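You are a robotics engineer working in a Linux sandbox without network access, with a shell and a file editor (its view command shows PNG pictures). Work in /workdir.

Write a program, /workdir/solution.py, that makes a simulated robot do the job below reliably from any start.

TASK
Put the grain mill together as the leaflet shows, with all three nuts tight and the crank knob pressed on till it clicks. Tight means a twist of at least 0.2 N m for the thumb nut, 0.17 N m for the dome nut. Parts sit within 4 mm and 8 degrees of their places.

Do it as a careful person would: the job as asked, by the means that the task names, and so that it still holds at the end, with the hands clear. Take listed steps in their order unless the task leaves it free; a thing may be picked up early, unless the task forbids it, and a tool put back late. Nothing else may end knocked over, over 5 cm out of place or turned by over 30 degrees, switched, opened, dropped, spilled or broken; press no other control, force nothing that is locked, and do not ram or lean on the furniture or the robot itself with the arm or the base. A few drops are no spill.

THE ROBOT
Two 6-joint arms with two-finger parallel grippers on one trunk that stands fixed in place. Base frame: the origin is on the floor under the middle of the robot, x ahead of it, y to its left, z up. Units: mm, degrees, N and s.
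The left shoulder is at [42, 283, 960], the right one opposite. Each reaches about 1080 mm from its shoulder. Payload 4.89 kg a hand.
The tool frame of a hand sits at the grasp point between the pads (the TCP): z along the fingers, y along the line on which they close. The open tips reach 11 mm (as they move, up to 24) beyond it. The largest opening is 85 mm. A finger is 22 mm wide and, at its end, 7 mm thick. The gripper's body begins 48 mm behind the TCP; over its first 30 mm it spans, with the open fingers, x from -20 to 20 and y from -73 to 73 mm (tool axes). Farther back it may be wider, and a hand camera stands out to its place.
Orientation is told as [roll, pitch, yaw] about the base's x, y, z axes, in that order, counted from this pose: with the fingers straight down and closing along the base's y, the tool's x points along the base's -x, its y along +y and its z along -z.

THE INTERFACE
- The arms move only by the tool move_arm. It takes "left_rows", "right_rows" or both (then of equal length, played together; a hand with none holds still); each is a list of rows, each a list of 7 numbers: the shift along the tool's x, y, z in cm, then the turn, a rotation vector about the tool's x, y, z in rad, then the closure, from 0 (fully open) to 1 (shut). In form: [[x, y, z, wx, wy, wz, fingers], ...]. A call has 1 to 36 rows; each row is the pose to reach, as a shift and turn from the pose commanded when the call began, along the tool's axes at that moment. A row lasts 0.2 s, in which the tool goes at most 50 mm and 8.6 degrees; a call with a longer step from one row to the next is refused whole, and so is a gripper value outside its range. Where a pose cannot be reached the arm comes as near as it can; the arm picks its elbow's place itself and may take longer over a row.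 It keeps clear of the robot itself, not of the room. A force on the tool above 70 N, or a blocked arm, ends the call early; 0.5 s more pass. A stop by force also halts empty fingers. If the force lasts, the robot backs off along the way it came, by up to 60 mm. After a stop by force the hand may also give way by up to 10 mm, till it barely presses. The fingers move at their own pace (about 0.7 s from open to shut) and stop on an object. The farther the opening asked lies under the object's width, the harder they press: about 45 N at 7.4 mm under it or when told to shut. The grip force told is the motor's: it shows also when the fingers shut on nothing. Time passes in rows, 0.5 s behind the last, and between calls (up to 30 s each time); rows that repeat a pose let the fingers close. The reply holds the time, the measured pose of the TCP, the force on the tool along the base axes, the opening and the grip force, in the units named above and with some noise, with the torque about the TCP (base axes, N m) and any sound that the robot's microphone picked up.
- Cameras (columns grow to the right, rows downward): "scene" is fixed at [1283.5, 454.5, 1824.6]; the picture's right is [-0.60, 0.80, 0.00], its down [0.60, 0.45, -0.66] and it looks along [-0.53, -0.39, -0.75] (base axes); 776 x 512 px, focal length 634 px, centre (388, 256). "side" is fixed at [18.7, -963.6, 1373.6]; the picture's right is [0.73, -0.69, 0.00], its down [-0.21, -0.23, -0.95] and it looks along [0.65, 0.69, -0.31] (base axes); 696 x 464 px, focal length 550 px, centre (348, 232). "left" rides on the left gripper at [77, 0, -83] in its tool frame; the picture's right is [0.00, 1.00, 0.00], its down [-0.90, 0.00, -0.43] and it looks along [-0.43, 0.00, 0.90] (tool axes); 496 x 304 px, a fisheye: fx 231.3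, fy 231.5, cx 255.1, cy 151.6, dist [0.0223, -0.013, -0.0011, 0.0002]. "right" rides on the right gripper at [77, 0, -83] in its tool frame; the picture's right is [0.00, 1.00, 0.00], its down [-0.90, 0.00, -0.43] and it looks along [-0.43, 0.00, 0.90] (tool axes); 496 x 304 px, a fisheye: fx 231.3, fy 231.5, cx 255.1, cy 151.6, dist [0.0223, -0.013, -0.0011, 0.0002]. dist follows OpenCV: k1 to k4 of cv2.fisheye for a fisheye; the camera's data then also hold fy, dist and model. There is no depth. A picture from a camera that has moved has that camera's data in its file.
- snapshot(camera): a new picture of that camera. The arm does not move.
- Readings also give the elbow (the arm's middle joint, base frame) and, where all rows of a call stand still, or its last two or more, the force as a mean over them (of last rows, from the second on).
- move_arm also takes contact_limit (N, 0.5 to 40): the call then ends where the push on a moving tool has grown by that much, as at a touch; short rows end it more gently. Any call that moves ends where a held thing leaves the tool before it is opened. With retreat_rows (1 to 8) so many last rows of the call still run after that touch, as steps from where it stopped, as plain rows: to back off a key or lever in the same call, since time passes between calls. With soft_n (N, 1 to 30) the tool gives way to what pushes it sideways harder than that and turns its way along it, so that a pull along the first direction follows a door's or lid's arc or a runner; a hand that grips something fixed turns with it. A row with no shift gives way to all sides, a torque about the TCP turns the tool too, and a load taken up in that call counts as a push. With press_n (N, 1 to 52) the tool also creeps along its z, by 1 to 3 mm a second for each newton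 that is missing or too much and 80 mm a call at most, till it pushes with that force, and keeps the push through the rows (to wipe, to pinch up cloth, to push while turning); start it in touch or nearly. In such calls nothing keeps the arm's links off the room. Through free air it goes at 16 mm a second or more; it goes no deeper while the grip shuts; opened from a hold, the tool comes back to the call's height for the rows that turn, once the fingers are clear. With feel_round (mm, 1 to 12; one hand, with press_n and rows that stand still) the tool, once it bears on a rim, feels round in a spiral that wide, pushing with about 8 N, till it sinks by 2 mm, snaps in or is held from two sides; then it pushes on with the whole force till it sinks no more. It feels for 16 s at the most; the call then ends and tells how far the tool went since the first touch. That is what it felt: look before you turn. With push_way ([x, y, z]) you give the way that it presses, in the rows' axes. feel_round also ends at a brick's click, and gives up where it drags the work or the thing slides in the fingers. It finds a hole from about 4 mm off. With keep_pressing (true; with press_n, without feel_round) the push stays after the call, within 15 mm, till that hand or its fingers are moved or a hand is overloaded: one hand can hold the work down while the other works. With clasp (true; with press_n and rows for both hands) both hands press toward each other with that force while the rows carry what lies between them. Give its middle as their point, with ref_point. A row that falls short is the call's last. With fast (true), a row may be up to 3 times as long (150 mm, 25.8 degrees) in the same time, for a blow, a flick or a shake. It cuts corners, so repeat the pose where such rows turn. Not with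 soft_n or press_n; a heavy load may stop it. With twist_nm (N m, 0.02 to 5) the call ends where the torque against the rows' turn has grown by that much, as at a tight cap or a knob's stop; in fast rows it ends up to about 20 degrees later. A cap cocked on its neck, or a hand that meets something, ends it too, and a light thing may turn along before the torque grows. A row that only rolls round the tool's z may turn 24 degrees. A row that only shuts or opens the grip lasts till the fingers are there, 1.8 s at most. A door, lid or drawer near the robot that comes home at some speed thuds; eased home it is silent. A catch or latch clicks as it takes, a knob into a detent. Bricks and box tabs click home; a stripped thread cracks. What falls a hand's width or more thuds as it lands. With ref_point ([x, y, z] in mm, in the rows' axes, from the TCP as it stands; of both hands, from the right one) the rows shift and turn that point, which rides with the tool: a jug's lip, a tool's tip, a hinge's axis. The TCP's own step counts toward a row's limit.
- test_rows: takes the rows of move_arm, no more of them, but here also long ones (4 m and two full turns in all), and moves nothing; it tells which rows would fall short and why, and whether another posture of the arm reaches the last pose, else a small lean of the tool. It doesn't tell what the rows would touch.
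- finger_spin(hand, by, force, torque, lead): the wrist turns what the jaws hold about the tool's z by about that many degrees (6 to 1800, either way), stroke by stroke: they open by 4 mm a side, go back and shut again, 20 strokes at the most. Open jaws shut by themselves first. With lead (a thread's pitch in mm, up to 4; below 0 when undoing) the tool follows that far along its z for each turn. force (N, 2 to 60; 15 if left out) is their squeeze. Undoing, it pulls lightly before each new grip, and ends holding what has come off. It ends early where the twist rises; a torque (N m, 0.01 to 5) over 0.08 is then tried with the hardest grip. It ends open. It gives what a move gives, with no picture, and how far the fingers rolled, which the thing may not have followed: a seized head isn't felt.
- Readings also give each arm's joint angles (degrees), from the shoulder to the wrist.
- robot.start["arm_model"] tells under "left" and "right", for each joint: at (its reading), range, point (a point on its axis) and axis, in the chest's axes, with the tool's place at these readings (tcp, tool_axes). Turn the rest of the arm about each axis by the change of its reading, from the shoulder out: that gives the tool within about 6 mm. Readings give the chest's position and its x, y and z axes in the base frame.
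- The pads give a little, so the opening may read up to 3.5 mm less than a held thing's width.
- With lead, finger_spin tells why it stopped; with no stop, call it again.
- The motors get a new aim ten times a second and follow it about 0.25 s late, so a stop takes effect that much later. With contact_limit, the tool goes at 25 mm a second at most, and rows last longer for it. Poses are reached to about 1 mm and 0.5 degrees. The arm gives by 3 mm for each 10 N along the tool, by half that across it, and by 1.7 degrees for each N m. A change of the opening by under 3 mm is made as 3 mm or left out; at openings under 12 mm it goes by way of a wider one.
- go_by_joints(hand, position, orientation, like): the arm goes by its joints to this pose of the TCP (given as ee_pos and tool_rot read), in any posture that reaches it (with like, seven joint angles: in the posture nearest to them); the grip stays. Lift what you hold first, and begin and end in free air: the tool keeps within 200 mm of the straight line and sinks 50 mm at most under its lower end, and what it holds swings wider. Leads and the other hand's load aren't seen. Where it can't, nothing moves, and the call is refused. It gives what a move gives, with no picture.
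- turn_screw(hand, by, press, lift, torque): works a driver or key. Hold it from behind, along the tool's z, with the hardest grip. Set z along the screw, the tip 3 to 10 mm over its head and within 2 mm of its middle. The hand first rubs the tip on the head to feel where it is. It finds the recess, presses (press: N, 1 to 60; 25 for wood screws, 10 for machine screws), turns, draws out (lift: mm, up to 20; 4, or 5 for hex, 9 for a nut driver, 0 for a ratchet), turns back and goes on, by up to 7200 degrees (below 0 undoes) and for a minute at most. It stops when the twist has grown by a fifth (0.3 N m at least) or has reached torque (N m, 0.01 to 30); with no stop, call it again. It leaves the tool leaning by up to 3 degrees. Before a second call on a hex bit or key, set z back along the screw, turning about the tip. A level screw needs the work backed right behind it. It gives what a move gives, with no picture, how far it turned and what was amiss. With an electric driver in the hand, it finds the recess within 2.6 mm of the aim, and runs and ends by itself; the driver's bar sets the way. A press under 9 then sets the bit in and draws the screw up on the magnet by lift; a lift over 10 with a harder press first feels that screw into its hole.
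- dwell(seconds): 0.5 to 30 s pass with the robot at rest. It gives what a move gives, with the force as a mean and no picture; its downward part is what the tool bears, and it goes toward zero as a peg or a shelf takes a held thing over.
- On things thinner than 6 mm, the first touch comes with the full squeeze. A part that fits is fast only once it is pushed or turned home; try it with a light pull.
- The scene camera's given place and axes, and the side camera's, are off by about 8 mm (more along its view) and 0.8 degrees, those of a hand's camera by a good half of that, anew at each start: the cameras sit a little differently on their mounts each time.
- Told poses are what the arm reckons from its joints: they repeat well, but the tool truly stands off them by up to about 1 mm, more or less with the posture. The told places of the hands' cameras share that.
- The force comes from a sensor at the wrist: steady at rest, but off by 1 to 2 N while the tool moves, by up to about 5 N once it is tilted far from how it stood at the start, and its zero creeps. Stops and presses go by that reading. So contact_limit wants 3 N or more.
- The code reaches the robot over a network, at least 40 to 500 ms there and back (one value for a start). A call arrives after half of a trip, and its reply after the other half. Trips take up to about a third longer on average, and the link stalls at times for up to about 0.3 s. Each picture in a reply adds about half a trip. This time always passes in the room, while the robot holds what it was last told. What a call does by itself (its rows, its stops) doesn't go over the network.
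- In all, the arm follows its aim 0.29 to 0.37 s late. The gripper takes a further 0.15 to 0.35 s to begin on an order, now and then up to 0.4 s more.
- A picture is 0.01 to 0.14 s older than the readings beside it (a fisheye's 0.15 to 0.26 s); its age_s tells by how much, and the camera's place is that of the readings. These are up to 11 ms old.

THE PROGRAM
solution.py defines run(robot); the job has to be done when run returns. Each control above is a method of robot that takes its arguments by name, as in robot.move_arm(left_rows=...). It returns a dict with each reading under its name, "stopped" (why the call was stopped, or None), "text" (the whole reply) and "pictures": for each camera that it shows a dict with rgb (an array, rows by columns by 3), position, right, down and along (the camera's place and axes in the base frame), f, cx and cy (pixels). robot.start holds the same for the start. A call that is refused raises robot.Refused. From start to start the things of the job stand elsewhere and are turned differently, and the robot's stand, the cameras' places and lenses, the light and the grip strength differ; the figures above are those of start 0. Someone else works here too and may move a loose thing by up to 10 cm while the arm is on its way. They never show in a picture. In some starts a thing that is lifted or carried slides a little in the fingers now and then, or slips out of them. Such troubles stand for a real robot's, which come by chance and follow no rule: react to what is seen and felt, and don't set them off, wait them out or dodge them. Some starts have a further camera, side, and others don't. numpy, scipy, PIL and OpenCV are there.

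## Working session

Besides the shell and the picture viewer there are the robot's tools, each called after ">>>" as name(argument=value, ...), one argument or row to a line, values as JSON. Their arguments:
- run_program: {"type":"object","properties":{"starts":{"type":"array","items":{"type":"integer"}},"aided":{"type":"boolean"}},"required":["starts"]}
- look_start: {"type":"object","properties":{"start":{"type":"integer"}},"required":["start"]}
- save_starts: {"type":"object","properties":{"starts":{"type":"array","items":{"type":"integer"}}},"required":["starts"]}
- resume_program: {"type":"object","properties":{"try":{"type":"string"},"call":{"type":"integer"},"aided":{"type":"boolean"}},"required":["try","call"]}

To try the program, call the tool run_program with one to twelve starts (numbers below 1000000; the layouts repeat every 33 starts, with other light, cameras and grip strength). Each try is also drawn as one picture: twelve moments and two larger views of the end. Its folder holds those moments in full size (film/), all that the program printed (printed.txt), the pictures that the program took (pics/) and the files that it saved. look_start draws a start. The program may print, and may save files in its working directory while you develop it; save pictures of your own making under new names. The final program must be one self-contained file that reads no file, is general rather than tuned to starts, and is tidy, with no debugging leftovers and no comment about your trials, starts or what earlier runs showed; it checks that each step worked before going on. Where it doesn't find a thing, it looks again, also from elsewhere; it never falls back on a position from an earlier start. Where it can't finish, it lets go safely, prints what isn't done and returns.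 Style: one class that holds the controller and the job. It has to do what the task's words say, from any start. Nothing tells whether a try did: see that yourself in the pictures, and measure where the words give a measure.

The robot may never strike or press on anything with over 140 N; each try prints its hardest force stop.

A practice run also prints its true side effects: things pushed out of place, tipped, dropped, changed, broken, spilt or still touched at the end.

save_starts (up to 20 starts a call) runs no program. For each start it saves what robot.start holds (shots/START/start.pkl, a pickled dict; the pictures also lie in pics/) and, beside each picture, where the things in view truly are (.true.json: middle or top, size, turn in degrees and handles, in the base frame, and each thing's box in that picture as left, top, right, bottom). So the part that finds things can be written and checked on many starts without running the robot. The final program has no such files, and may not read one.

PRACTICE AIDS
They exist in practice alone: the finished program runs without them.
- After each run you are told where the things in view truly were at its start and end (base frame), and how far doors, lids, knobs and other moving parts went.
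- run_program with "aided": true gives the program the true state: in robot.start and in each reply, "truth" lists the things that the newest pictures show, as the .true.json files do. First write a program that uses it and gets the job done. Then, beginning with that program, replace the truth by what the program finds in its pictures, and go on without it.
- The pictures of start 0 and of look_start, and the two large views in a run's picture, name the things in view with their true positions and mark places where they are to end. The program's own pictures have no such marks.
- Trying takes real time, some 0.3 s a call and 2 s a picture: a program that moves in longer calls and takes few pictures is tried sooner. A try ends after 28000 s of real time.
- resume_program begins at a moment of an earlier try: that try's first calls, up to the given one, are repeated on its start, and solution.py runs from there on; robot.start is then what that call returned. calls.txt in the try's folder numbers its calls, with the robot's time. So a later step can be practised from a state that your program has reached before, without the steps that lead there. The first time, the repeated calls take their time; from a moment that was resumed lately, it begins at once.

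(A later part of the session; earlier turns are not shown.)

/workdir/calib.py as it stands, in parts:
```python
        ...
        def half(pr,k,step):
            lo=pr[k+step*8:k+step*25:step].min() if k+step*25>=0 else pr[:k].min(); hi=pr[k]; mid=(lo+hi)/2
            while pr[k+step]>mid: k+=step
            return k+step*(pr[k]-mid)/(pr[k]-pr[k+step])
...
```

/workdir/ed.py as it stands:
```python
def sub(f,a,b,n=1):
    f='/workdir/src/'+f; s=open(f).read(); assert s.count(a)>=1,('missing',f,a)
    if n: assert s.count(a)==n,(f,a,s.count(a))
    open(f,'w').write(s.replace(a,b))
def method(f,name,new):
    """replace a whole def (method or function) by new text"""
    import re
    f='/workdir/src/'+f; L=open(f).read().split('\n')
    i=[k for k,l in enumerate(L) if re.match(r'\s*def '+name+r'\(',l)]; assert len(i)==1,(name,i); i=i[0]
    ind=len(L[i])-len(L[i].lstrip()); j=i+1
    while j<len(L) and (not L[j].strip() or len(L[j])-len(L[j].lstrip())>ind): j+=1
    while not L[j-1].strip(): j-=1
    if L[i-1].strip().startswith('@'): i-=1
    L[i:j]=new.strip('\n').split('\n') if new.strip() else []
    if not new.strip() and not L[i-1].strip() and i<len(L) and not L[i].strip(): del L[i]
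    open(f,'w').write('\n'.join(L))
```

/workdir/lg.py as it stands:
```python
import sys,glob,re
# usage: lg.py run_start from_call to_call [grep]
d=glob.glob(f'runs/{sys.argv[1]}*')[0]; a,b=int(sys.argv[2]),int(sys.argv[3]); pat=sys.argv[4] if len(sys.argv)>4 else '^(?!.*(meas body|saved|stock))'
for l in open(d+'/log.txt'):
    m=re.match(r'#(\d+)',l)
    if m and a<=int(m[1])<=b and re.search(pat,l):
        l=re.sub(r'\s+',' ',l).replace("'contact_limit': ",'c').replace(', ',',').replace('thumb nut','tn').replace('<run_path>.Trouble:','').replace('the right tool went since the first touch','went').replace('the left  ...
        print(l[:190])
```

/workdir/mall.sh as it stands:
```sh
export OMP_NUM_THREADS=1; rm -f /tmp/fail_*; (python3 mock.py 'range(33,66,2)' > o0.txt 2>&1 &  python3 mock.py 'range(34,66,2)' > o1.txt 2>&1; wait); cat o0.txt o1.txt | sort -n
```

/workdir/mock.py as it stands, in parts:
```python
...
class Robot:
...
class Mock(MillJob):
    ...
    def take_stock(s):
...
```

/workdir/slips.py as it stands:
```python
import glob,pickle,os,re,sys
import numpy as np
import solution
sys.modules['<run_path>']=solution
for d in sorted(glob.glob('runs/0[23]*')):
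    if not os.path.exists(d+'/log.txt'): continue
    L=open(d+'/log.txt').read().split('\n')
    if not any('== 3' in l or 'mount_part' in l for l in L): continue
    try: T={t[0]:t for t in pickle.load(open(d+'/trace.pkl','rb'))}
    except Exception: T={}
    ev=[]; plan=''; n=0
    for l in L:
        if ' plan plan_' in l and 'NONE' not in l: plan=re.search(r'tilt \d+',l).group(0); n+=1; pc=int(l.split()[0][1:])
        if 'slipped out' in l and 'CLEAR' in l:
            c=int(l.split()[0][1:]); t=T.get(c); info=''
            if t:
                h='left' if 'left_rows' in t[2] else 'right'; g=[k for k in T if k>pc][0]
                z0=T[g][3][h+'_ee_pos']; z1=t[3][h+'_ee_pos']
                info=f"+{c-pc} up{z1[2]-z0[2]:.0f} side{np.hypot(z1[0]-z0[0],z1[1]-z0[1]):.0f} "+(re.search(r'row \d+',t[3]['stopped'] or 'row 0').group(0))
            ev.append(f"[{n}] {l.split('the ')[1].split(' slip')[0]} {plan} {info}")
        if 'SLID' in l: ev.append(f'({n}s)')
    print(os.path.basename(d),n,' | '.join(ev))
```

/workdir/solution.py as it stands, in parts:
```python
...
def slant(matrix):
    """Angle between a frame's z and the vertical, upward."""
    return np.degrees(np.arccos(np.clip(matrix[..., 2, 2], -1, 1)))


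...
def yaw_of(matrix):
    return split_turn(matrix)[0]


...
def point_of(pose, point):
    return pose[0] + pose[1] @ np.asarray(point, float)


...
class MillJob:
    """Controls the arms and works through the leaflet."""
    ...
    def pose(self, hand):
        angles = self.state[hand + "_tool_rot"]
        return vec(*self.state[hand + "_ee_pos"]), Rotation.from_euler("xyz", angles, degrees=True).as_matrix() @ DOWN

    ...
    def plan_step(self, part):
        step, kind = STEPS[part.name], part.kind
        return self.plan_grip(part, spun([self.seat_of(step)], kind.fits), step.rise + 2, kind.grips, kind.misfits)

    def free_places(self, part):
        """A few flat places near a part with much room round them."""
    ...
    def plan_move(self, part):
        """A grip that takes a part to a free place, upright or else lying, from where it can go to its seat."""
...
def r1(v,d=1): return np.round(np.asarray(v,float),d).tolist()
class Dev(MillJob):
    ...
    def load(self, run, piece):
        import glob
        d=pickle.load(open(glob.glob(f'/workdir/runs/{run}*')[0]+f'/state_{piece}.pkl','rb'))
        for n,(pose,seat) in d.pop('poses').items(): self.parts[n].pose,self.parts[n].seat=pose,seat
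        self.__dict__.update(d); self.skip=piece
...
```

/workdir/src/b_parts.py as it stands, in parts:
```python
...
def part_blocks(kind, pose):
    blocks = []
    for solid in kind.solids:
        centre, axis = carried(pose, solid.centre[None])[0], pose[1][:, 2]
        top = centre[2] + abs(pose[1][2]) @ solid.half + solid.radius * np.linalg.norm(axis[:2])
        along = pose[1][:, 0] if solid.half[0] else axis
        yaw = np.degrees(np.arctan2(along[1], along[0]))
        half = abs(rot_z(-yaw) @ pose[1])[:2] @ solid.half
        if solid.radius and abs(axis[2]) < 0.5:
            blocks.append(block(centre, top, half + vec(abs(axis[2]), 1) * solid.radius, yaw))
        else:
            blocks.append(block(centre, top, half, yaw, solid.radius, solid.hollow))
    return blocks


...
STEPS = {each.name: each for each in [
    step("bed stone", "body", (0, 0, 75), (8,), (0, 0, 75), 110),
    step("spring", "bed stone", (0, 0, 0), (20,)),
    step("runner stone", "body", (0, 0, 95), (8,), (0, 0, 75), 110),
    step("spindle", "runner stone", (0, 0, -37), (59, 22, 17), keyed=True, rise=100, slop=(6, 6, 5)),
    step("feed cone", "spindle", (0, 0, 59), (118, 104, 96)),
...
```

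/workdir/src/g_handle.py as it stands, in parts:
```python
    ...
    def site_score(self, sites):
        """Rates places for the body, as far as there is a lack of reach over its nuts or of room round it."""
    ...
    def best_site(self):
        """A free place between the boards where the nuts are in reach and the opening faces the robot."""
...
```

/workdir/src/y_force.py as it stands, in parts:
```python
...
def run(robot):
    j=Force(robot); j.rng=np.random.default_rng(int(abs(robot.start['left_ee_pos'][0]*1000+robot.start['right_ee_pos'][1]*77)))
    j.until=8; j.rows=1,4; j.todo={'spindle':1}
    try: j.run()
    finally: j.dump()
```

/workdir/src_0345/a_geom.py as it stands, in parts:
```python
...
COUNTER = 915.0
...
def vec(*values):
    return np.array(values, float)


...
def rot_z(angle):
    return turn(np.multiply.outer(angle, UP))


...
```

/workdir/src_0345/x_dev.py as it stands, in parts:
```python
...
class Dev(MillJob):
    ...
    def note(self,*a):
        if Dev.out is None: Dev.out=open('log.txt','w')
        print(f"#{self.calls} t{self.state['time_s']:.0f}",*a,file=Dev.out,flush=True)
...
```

```bash
cd /workdir && cat mock.py; ls /tmp/fail_*; ls runs | grep -E "start(7|40|73|106|139|172|205)$"
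```

```text
import pickle,sys,time,traceback
import solution as S
from solution import *
F={**pickle.load(open('found0.pkl','rb')),**pickle.load(open('found1.pkl','rb'))}
T0=pickle.load(open('truth0.pkl','rb'))
start0=pickle.load(open('shots/0/start.pkl','rb'))
S.fit=lambda shape,pose,*a,**k: pose
S.edge_score=lambda *a: .7
S.edges_in_view=lambda *a: 100
S.sights_of=lambda v: v
S.paint_score=lambda *a: .5
S.refit=lambda look,pose,*a,**k: Record(pose=pose,score=.5)
S.print=lambda *a:0
class Refused(Exception): pass
class Robot:
    Refused=Refused
    def __init__(s):
        s.start=dict(start0); s.P={h:(vec(*start0[h+'_ee_pos']),DOWN) for h in SIDE}; s.op={h:85.3 for h in SIDE}; s.t=0; s.n=0; s.worst={}; s.turned=0
    def dwell(s,**a): return s.last
    def move_arm(s,**a):
        j=s.job; stopped=None; s.n+=1; text=''
        for h in SIDE:
            rows=a.get(h+'_rows')
            if rows is None: continue
            rows=np.array(rows,float); assert 1<=len(rows)<=36,len(rows)
            poses=compose(s.P[h],(rows[:,:3]*10,turn(np.degrees(rows[:,3:6]))))
            allp=np.vstack([s.P[h][0],poses[0]]); allm=np.concatenate([[s.P[h][1]],poses[1]])
            st=turn_of(np.swapaxes(allm[:-1],1,2)@allm[1:]); pure=abs(st[:,:2]).max(1)<.01
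            if np.linalg.norm(np.diff(allp,axis=0),axis=1).max()>50 or (np.linalg.norm(st,axis=1)>np.where(pure,24,8.6)).any(): raise Refused('long row '+traceback.extract_stack()[-4].name)
            where=next(f.name for f in traceback.extract_stack()[::-1] if f.name not in('move_arm','command','play','glide','shift','travel','settle','park','inspect','<genexpr>'))
            m=reach_margin(h,poses).min()
            if m<-4: s.worst[f'reach:{where}:{j.what}']=round(m)
            if j.body.pose is not None and where not in('descend','grasp','come_onto','stroke','roll','touch_top','set_jaws','press','carry_mill','move','push_tray_home','aim_at_seat'):
                c,r=hand_balls(h,poses,j.tool_balls(h)); g=gaps(j.blocks(),c,r).min(1)
                if g.min()<min(0,g[0]-1,g[-1]-1): s.worst[f'hit:{where}:{j.what}']=round(g.min())
            s.P[h]=(poses[0][-1],poses[1][-1]); n=len(rows)
            if where=='push_tray_home' and 'contact_limit' in a and s.pushed: stopped='force'
            s.pushed=where=='push_tray_home' and 'contact_limit' in a
            if where=='touch_top' and 'contact_limit' in a: stopped='force'; s.P[h]=raised(s.P[h],6)
            if 'twist_nm' in a:
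                s.turned+=1
                if a['twist_nm']<.2 and s.turned>6 or 'press_n' in a: stopped='torque'; s.turned=0
            if 'press_n' in a: text='heard: snap'
            want=85.3*(1-rows[-1,6])
            if rows[-1,6]<1 or where=='touch_top': s.op[h]=want
            elif where=='stroke': s.op[h]=25
            elif where=='set_jaws':
                up=traceback.extract_stack()[-4].name; s.op[h]={'grasp':s.width,'carry_mill':8,'set_crank':24}.get(up,0)
            elif not j.held[h] and where not in('roll','carry_mill'): s.op[h]=0
        s.t+=n*.2+1
        r=dict(start0,stopped=stopped,text=text,time_s=s.t)
        for h in SIDE:
            r[h+'_ee_pos']=s.P[h][0].tolist(); r[h+'_tool_rot']=Rotation.from_matrix(s.P[h][1]@DOWN).as_euler('xyz',degrees=True).tolist(); r[h+'_opening']=s.op[h]
        s.last=r; return r
    width=0; pushed=False
class Mock(MillJob):
    what=''; pics=0
    def take_stock(s):
        f=F[s.st]; s.mount={h:EYE for h in SIDE}; s.plans=[]
        for n,p in f.items():
            if n in s.parts: s.parts[n].pose=p
            else: s.fixtures[n]=p
        s.parts['crank'].pose=compose(f['crank'],placed(-45))
        t=[x for x in T0[s.st%33] if x['name']=='mill body'][0]; s.body.pose=(f['body'][0],rot_z(t["yaw"])); s.true_yaw=t["yaw"]
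        for n,p in s.parts.items():
            if p.pose is None: p.pose=(f['small board'][0]+[-60,-150,0],np.eye(3)); s.plans.append('missing '+n)
        s.parts['spindle'].pose=s.keyed(s.parts['spindle'],s.parts['spindle'].pose)
    def look(s,h): s.pics+=1; s.robot.t+=.7; return Record(eye=compose(s.pose(h),EYE))
    def confirm(s,part,hand):
        part.views=s.inspect(hand,[point_of(part.pose,part.shape.centre)]*2,125+.8*part.shape.size,part.views,without=[part.name])
        if len(part.views)<2: s.robot.worst['views:'+part.name]=len(part.views)
        return True
    def look_at(s,part,*a,**k):
        v=super().look_at(part,*a,**k)
        if len(v)<2: s.robot.worst['seatviews:'+part.name]=len(v)
        return v
    def measure_spin(s,part,*a): s.seat(part,placed(*part.seat[0],yaw_of(part.seat[1])))
    def press_tight(s,*a): super().press_tight(*a); return 1
    def still_there(s,plan): s.look(plan.hand); return True
    def is_caught(s,hand,shake): return True
    def reach_for(s,step,planner):
        p=super().reach_for(step,planner)
        if not p: return p
        s.robot.width=p.grip.width
        if planner.__name__=='plan_move': s.plans.append(f'SHIFT{r1(p.goal[0]-s.fixtures["small board"][0],0)}w{p.grip.width}t{slant(p.goal[1]):.0f}')
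        if p.score<-14 or planner.__name__=='plan_move': s.plans.append(f"{step.name[:7]}:{p.hand[0]}{p.score:.0f}/t{slant(compose(p.start,p.grip.pose)[1]@DOWN):.0f}")
        return p
    def descend(s,hand,goal,gates,lowest):
        return super().descend(hand,goal,gates,s.held[hand].drop if lowest!=-4 else 0)
    def carry_mill(s,goal):
        s.plans.append(f'MOVE{r1(goal[0][:2]-s.body.pose[0][:2],0)}{wrap(yaw_of(goal[1])-yaw_of(s.body.pose[1])):.0f}'); super().carry_mill(goal)
    def attempt(s,action,*a):
        s.what=(a[0] if a else action.__name__)
        try: action(*a)
        except (Trouble,Refused) as e:
            s.plans.append(f'!!{s.what}: {e} @'+'>'.join(f.name for f in traceback.extract_tb(e.__traceback__)[2:-1]))
            pickle.dump({k:v for k,v in s.__dict__.items() if k!='robot'},open(f'/tmp/fail_{s.st%33}_{s.what[:5]}.pkl','wb'))
            if 'grip' in str(e) and s.what in STEPS:
                part=s.parts[s.what]; seat=compose(inverse(s.body.pose),s.seat_of(STEPS[s.what])); s.seat(part,seat)
            else: raise Trouble('x')
S.front_signs=lambda view,pose: (abs(wrap(yaw_of(pose[1])-J.true_yaw))<5,)*2
for st in [] if __name__!='__main__' else eval(sys.argv[1]) if len(sys.argv)>1 else sorted(F):
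    if st not in F: continue
    r=Robot(); J=j=Mock(r); r.job=j; j.st=st; t=time.process_time()
    try: j.run()
    except Exception: traceback.print_exc(limit=-3)
    print(st%33,f'cpu{time.process_time()-t:.0f} t{r.t:.0f} n{r.n} p{j.pics}',*j.plans,r.worst,flush=True)
/tmp/fail_7_mount.pkl
025_start40
029_start7
037_start172
```

```bash
cd /workdir && export OMP_NUM_THREADS=1 && python lg.py 037_start172 0 2000 '==|!!!!|SLID|HUNT|plan_move|NONE' | cut -c1-140 | head -50; cat mk.sh; diff src_0345/e_motion.py src/e_motion.py | head -80
```

```text
#0 t0 == 0 take_stock cpu 1 
#27 t74 == 1 find_front cpu 64 
#29 t102 == 2 site_mill cpu 64 
#46 t138 == 3 mount_part bed stone cpu 65 
#66 t194 == 4 mount_part spring cpu 67 
#87 t252 == 5 mount_part runner stone cpu 72 
#107 t307 == 6 mount_part spindle cpu 75 
#126 t353 == 7 mount_part feed cone cpu 77 
#143 t398 HUNT feed cone 0 err [-0.6,-0.8,0.0] tilt 0/0 yaw -1/-86 
#163 t466 == 8 mount_part casing cpu 88 
#174 t495 gauge SLID [3.5,-2.9,5.9] [4.7,-0.3,-2.8] 0.34 err [4.0,-1.3,-2.1] tilt 5/4 yaw -6/-89 
#186 t532 == 9 mount_part hopper cpu 94 
#207 t589 == 10 mount_bridge cpu 103 
#234 t659 == 11 mount_thumb_nut first tn False cpu 106 
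#279 t793 == 12 mount_thumb_nut second tn True cpu 110 
#348 t979 == 13 mount_thumb_nut first tn True cpu 114 
#374 t1035 == 14 mount_part bushing cpu 115 
#395 t1092 == 15 mount_part collar cpu 126 
#414 t1146 == 16 mount_part crank cpu 129 
#433 t1196 == 17 mount_dome_nut cpu 132 
#512 t1429 == 18 mount_knob cpu 144 
#539 t1506 == 19 set_crank cpu 147 
#556 t1552 == 20 mount_tray cpu 156 
#593 t1679 == 21 set_crank cpu 162 
#597 t1688 !!!! CLEAR NoneType: None 
#!/bin/bash
cd /workdir/src && cat a_geom.py b_parts.py $(ls c_*.py d_*.py 2>/dev/null) e_motion.py $(ls f_*.py g_*.py h_*.py 2>/dev/null) x_dev.py ${1:-y_full.py} > ../solution.py && cd .. && python3 -c "import solution"
22c22
<                                    lost_at=None, perched=False, views=[], misses=[]) for name, kind in PART_KINDS.items()}
---
>                                    lost_at=None, was_at=[], perched=False, views=[], misses=[]) for name, kind in PART_KINDS.items()}
36,39c36
<                 hold.part.pose, hold.part.lost_at = None, self.held_pose(hand)[0]
<                 self.held[hand] = None
<                 for each in SIDE:
<                     self.track_aim(each)
---
>                 self.lose(hand)
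42a40,48
>     def lose(self, hand):
>         """Counts the held part as fallen, a little way back from where the hand has come to a stop."""
>         hold, place = self.held[hand], self.held_pose(hand)[0]
>         back = (hold.origin[0] - place) * [1, 1, 0]
>         hold.part.pose, hold.part.lost_at = None, place + unit(back) * min(0.7 * np.linalg.norm(back), 110)
>         hold.part.was_at, self.held[hand] = [point_of(hold.origin, hold.part.shape.centre)], None
>         for each in SIDE:
>             self.track_aim(each)
> 
263c269
<     def plan_grip(self, part, goals, rise, grips):
---
>     def plan_grip(self, part, goals, rise, grips, misfits=0):
277,279c283,285
<             for matrix in part.misses:
<                 take -= 15 * (np.einsum("nij,ij->n", takes[1], matrix) > 2.8)
<             put = self.rate(hand, puts, (grip.width, grip.width + 8), blocks, rise)
---
>             for position, matrix in part.misses:
>                 take -= 15 * (np.einsum("nij,ij->n", takes[1], matrix) > 2.8) * (np.linalg.norm(takes[0] - position, axis=1) < 16)
>             put = self.rate(hand, puts, (grip.width, grip.width + 8), blocks, rise) - misfits
289,290c295,296
<         step = STEPS[part.name]
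<         return self.plan_grip(part, spun([self.seat_of(step)], part.kind.fits), step.rise + 2, part.kind.grips)
---
>         step, kind = STEPS[part.name], part.kind
>         return self.plan_grip(part, spun([self.seat_of(step)], kind.fits), step.rise + 2, kind.grips, kind.misfits)
```

```bash
cd /workdir && export OMP_NUM_THREADS=1 && cat > t3.py <<'E'
import pickle,sys
from solution import *
import solution
d=pickle.load(open('/tmp/fail_7_mount.pkl','rb')); j=MillJob.__new__(MillJob); j.__dict__.update(d)
b=j.fixtures['small board'][0]; print('board',b)
for n,p in j.parts.items(): print(n,r1(point_of(p.pose,p.shape.centre)-b,0),round(yaw_of(p.pose[1])),round(slant(p.pose[1])),p.seat is not None)
part=j.parts['bridge']
for lee in (0,2,6):
    j.leeway=lee; p=j.plan_step(part); print(lee,p and p.score, j.plan_move(part), [r1(x-b,0) for x in j.free_places(part)])
E
python t3.py
```

```text
board [ 650.27284079 -255.26873286  913.14084704]
body [-10.0, 210.0, 100.0] -90 0 False
bed stone [-10.0, 210.0, 87.0] -135 0 True
spring [-10.0, 210.0, 87.0] -60 0 True
runner stone [-10.0, 210.0, 108.0] -45 0 True
spindle [-10.0, 210.0, 148.0] -45 0 True
feed cone [-10.0, 210.0, 130.0] 180 0 True
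casing [-10.0, 210.0, 102.0] -30 0 True
hopper [-10.0, 210.0, 148.0] 30 0 True
bridge [-0.0, 92.0, 23.0] 0 0 False
bushing [-109.0, -17.0, 9.0] 0 0 False
collar [-25.0, -85.0, 18.0] 0 0 False
crank [-30.0, 590.0, 24.0] -60 0 False
dome nut [25.0, -85.0, 19.0] 0 0 False
knob [24.0, -30.0, 33.0] -1 0 False
tray [5.0, 396.0, 32.0] -95 0 False
first thumb nut [-70.0, -180.0, 9.0] -15 0 False
second thumb nut [-68.0, -66.0, 15.0] 0 0 False
0 None None [[40.0, 690.0, 9.0]]
2 None None [[40.0, 690.0, 9.0]]
6 None None [[40.0, 690.0, 9.0]]
```

```bash
cd /workdir && export OMP_NUM_THREADS=1 && cat > t4.py <<'E'
from mock import *
import mock
r=Robot(); mock.J=j=Mock(r); r.job=j; j.st=40; j.take_stock(); b=j.fixtures['small board'][0]
for n,p in j.parts.items(): print(n,r1(point_of(p.pose,p.shape.centre)-b,0),round(yaw_of(p.pose[1])),round(slant(p.pose[1])))
for x in (-30,-10,10):
  for y in range(200,250,10):
    s=j.site_score((vec(b[0]+x,b[1]+y,COUNTER),rot_z(-90))); print(x,y,round(s.reach),round(s.room),round(s.elbow_room))
print(j.best_site()[0]-b)
E
python t4.py; python lg.py 037_start172 20 47 | cut -c1-150
```

```text
body [-5.0, 223.0, 99.0] -92 0
bed stone [-36.0, 638.0, 19.0] 0 0
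spring [-58.0, -24.0, 19.0] 0 0
runner stone [-42.0, 552.0, 20.0] -3 0
spindle [72.0, 498.0, 98.0] -5 0
feed cone [75.0, -35.0, 20.0] 0 0
casing [62.0, 599.0, 34.0] 0 0
hopper [12.0, 798.0, 36.0] 5 11
bridge [-0.0, 92.0, 23.0] 0 0
bushing [-109.0, -17.0, 9.0] 0 0
collar [-25.0, -85.0, 18.0] 0 0
crank [-10.0, 35.0, 33.0] 0 0
dome nut [25.0, -85.0, 19.0] 0 0
knob [24.0, -30.0, 33.0] -1 0
tray [5.0, 396.0, 32.0] -95 0
first thumb nut [82.0, 22.0, 16.0] 0 0
second thumb nut [-68.0, -66.0, 15.0] 0 0
-30 200 74 13 23
-30 210 69 10 33
-30 220 65 2 43
-30 230 61 -2 53
-30 240 56 -2 63
-10 200 61 13 23
-10 210 56 9 33
-10 220 52 2 43
-10 230 48 -2 53
-10 240 43 -2 63
10 200 47 13 23
10 210 43 8 33
10 220 39 1 43
10 230 35 -2 53
10 240 30 -2 63
[-10.         210.           1.85915296]
#27 t74 == 1 find_front cpu 64 
#29 t102 == 2 site_mill cpu 64 
#31 t111 l {c8} [-69.6,-3.8,181.5] F [-1.8,-0.8,1.0] Mz 0.15 op 31.9 0.1 q -46 
#31 t111 r {c8} [69.5,-3.0,182.1] F [0.4,1.4,1.0] Mz -0.01 op 31.6 0.1 q -53 
#35 t115 hang [[0.0,0.0,0.0],[0.0,0.0,0.0]] 0s err [-0.1,-0.7,1.5] tilt 0/0 yaw -92/-92 
#38 t118 hang [[0.0,0.0,0.0],[0.0,0.0,0.0]] 0s err [0.8,-1.0,0.5] tilt 0/0 yaw -90/-90 
#46 t138 == 3 mount_part bed stone cpu 65 
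```

```bash
cd /workdir && export OMP_NUM_THREADS=1 && python - <<'E'
from ed import *
sub('b_parts.py','''pose[1][:, 0] if solid.half[0] else axis''','''pose[1][:, solid.half[:2].argmax()] if solid.half[:2].any() else axis''')
E
./mk.sh && python t4.py | tail -16 && time bash mall.sh 2>&1 | tail -45
```

```text
-30 200 74 13 23
-30 210 69 23 33
-30 220 65 33 43
-30 230 61 23 53
-30 240 56 13 63
-10 200 61 13 23
-10 210 56 23 33
-10 220 52 31 43
-10 230 48 21 53
-10 240 43 11 63
10 200 47 13 23
10 210 43 23 33
10 220 39 30 43
10 230 35 20 53
10 240 30 10 63
[-10.         235.           1.85915296]
0 cpu15 t1431 n395 p154 MOVE[-52.0, 8.0]-91 SHIFT[-60.0, -167.0, 15.0]w30t90 knob:r-8/t8 {}
1 cpu12 t1384 n386 p149 MOVE[-2.0, 4.0]-93 collar:r-21/t14 knob:r-18/t22 {}
2 cpu17 t1459 n400 p160 missing spring MOVE[-13.0, 19.0]-90 MOVE[0.0, 0.0]-86 SHIFT[-20.0, 580.0, 8.0]w5t0 tray:l-0/t0 {}
3 cpu14 t1372 n377 p147 SHIFT[-10.0, 510.0, 9.0]w30t0 feed co:r-8/t10 spring:r-20/t15 feed co:l-15/t30 {}
4 cpu12 t1383 n384 p149 MOVE[2.0, 4.0]-12 collar:r-16/t15 {}
5 cpu12 t1405 n386 p149 MOVE[1.0, 3.0]-91 {}
6 cpu12 t1328 n368 p141 spring:r-16/t28 feed co:r-16/t45 {}
7 cpu12 t1376 n386 p151 MOVE[-5.0, 12.0]2 {}
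8 cpu15 t1405 n388 p154 MOVE[-30.0, 13.0]-5 SHIFT[-20.0, 580.0, 10.0]w5t0 tray:l-0/t1 {}
9 cpu11 t1379 n383 p149 MOVE[2.0, 12.0]3 {}
10 cpu12 t1385 n384 p149 MOVE[-42.0, 14.0]0 crank:r-28/t30 {}
11 cpu33 t1436 n394 p154 MOVE[11.0, 5.0]5 SHIFT[-18.0, 531.0, 9.0]w8t0 crank:l-0/t0 knob:r-21/t18 {}
12 cpu11 t1386 n386 p150 MOVE[1.0, 10.0]80 {}
13 cpu10 t1358 n377 p148 MOVE[-28.0, 8.0]-13 knob:r-21/t25 {}
14 cpu31 t1403 n388 p151 SHIFT[79.0, 688.0, 8.0]w8t0 crank:l-1/t0 {}
15 cpu11 t1352 n381 p149 missing spring MOVE[1.0, 15.0]-12 {}
16 cpu15 t1391 n385 p147 SHIFT[-70.0, -204.0, 15.0]w47t90 knob:r-12/t9 {}
17 cpu11 t1432 n398 p157 MOVE[-3.0, 16.0]-90 MOVE[0.0, 0.0]-85 {}
18 cpu11 t1381 n374 p145 collar:r-41/t36 knob:r-20/t16 {}
19 cpu11 t1422 n396 p155 MOVE[-1.0, 23.0]-90 MOVE[0.0, 0.0]-90 {}
20 cpu12 t1333 n372 p143 {}
21 cpu17 t1419 n396 p154 MOVE[37.0, 1.0]-1 SHIFT[-60.0, -100.0, 18.0]w20t90 collar:r-15/t15 collar:r-19/t30 {}
22 cpu18 t1457 n401 p160 MOVE[-4.0, 25.0]2 SHIFT[-70.0, -180.0, 0.0]w23.5t0 dome nu:r-8/t15 SHIFT[40.0, -54.0, 23.0]w21t90 knob:r-27/t19 {}
24 cpu12 t1394 n386 p149 MOVE[-0.0, 9.0]-10 collar:r-15/t15 {}
25 cpu11 t1361 n375 p143 {}
27 cpu11 t1382 n385 p148 MOVE[3.0, 12.0]7 {}
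28 cpu11 t1386 n378 p148 MOVE[-91.0, 33.0]100 knob:r-23/t25 {}
29 cpu11 t1370 n383 p149 MOVE[1.0, 13.0]-9 {}
real	3m27.990s
user	5m55.860s
sys	0m36.116s
```

```bash
cd /workdir && cat src/y_drop.py | head -30; export OMP_NUM_THREADS=1; python slips.py 2>&1 | tail -30
```

```text
class Drop(Dev):
    target=None
    def nominal(s,name): return s.body.pose if name=='body' else s.seat_of(STEPS[name])
    def seat_of(s,step): return compose(s.nominal(step.on),step.seat)
    def plan_move(s,part):
        on=s.parts[STEPS[part.name].on]; old=on.seat
        if part is s.target and on is not s.body: on.seat=placed()
        try: return super().plan_move(part)
        finally: on.seat=old
    def drop(s,name,rng):
        part=s.target=s.parts[name]; step=STEPS[name]; hand=s.pick(part); hold=s.held[hand]
        over=s.holding_at(hand,compose(s.seat_of(step),placed(yaw=s.best_spin(hand,step))),step.rise)
        P,Mx=s.paced({hand:s.route(hand,over)},0)[hand]
        shift,matrix=compose(inverse(s.aim[hand]),(P[:9],Mx[:9])); k=int(rng.integers(0,4))
        f=[1.0]*k+[closure_for(hold.width+5)]*3+[1.0]*9
        n=min(k+4,len(shift)); rows=np.column_stack([shift/10,np.radians(turn_of(matrix)),f[:len(shift)]])[:n]
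        s.held[hand]=None; s.command('move_arm',**{hand+'_rows':rows.tolist()}); s.held[hand]=hold; s.lose(hand)
        s.note('DROP',name,'row',k,'from',r1(hold.origin[0],0),'lost at',r1(part.lost_at,0)); s.come_clear()
    def true(s,name):
        return [(t['centre'],t['tilt']) for n,t in s.seen.items() if PART_KINDS.get(n)==PART_KINDS[name]]
    def test(s,names,rng):
        for name in names:
            if s.calls>560: break
            s.note('== test',name); s.piece+=1
            try: s.drop(name,rng)
            except (Trouble,s.robot.Refused) as e: s.note('RESULT',name,'nodrop',e); s.come_clear(); continue
            c0=s.calls; part=s.parts[name]
            for k in range(2):
                try:
                    hand=s.pick(part); s.look(hand); s.note('RESULT',name,'OK',s.calls-c0,s.true(name),s.err(name,s.held_pose(hand))); s.come_clear(); break
036_start133 16 (7s) | (15s)
036_start138 16 
036_start145 2 (1s)
036_start149 16 
036_start151 16 (7s)
036_start158 17 (6s)
036_start160 15 (6s)
036_start162 7 (3s)
036_start163 17 (7s) | (14s)
036_start164 19 (6s) | [12] bushing tilt 49 +4 up96 side130 row 6 | (17s)
037_start145 14 (8s) | (10s) | [13] crank tilt 15 +4 up177 side102 row 5 | [14] crank tilt 45 +4 up152 side6 row 6
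037_start160 16 (1s) | (6s)
037_start162 11 [2] spring tilt 15 +3 up29 side1 row 5 | (7s) | (8s)
037_start169 16 (6s) | (7s) | (15s)
037_start170 13 [3] runner stone tilt 0  | (7s) | (8s) | (11s) | (12s)
037_start172 16 (6s)
037_start174 16 (1s)
037_start177 17 [14] dome nut tilt 0 +4 up217 side114 row 8
037_start180 16 [1] bed stone tilt 0  | (9s)
037_start185 17 [7] hopper tilt 30 +5 up93 side190 row 6 | (14s)
037_start189 16 (6s) | (7s)
037_start192 16 (6s)
039_start231 4 
039_start235 6 [5] spindle tilt 2 +3 up13 side0 row 3 | [6] spindle tilt 13 +10 up81 side172 row 33
039_start240 6 
039_start244 10 [1] bed stone tilt 0 +3 up36 side1 row 7
039_start249 5 
039_start253 11 (1s) | [5] spindle tilt 16 +4 up79 side32 row 7 | [6] spindle tilt 15 +3 up36 side0 row 7
039_start257 7 [3] runner stone tilt 0 +3 up35 side0 row 7
039_start261 9 
```

```bash
cd /workdir && python - <<'E'
from ed import *
sub('y_force.py',"j.until=8; j.rows=1,4; j.todo={'spindle':1}","""j.rows=0,5; names=[n for n in STEPS if n!='tray']; w=np.array([2 if n in('spindle','crank','knob','spring','bridge') else .6 if 'stone' in n or 'thumb' in n else 1 for n in names])
    j.todo={str(n):1 for n in j.rng.choice(names,2,replace=False,p=w/w.sum())}; j.note('todo',j.todo)""")
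E
./mk.sh y_force.py
```

```text
(no output)
```

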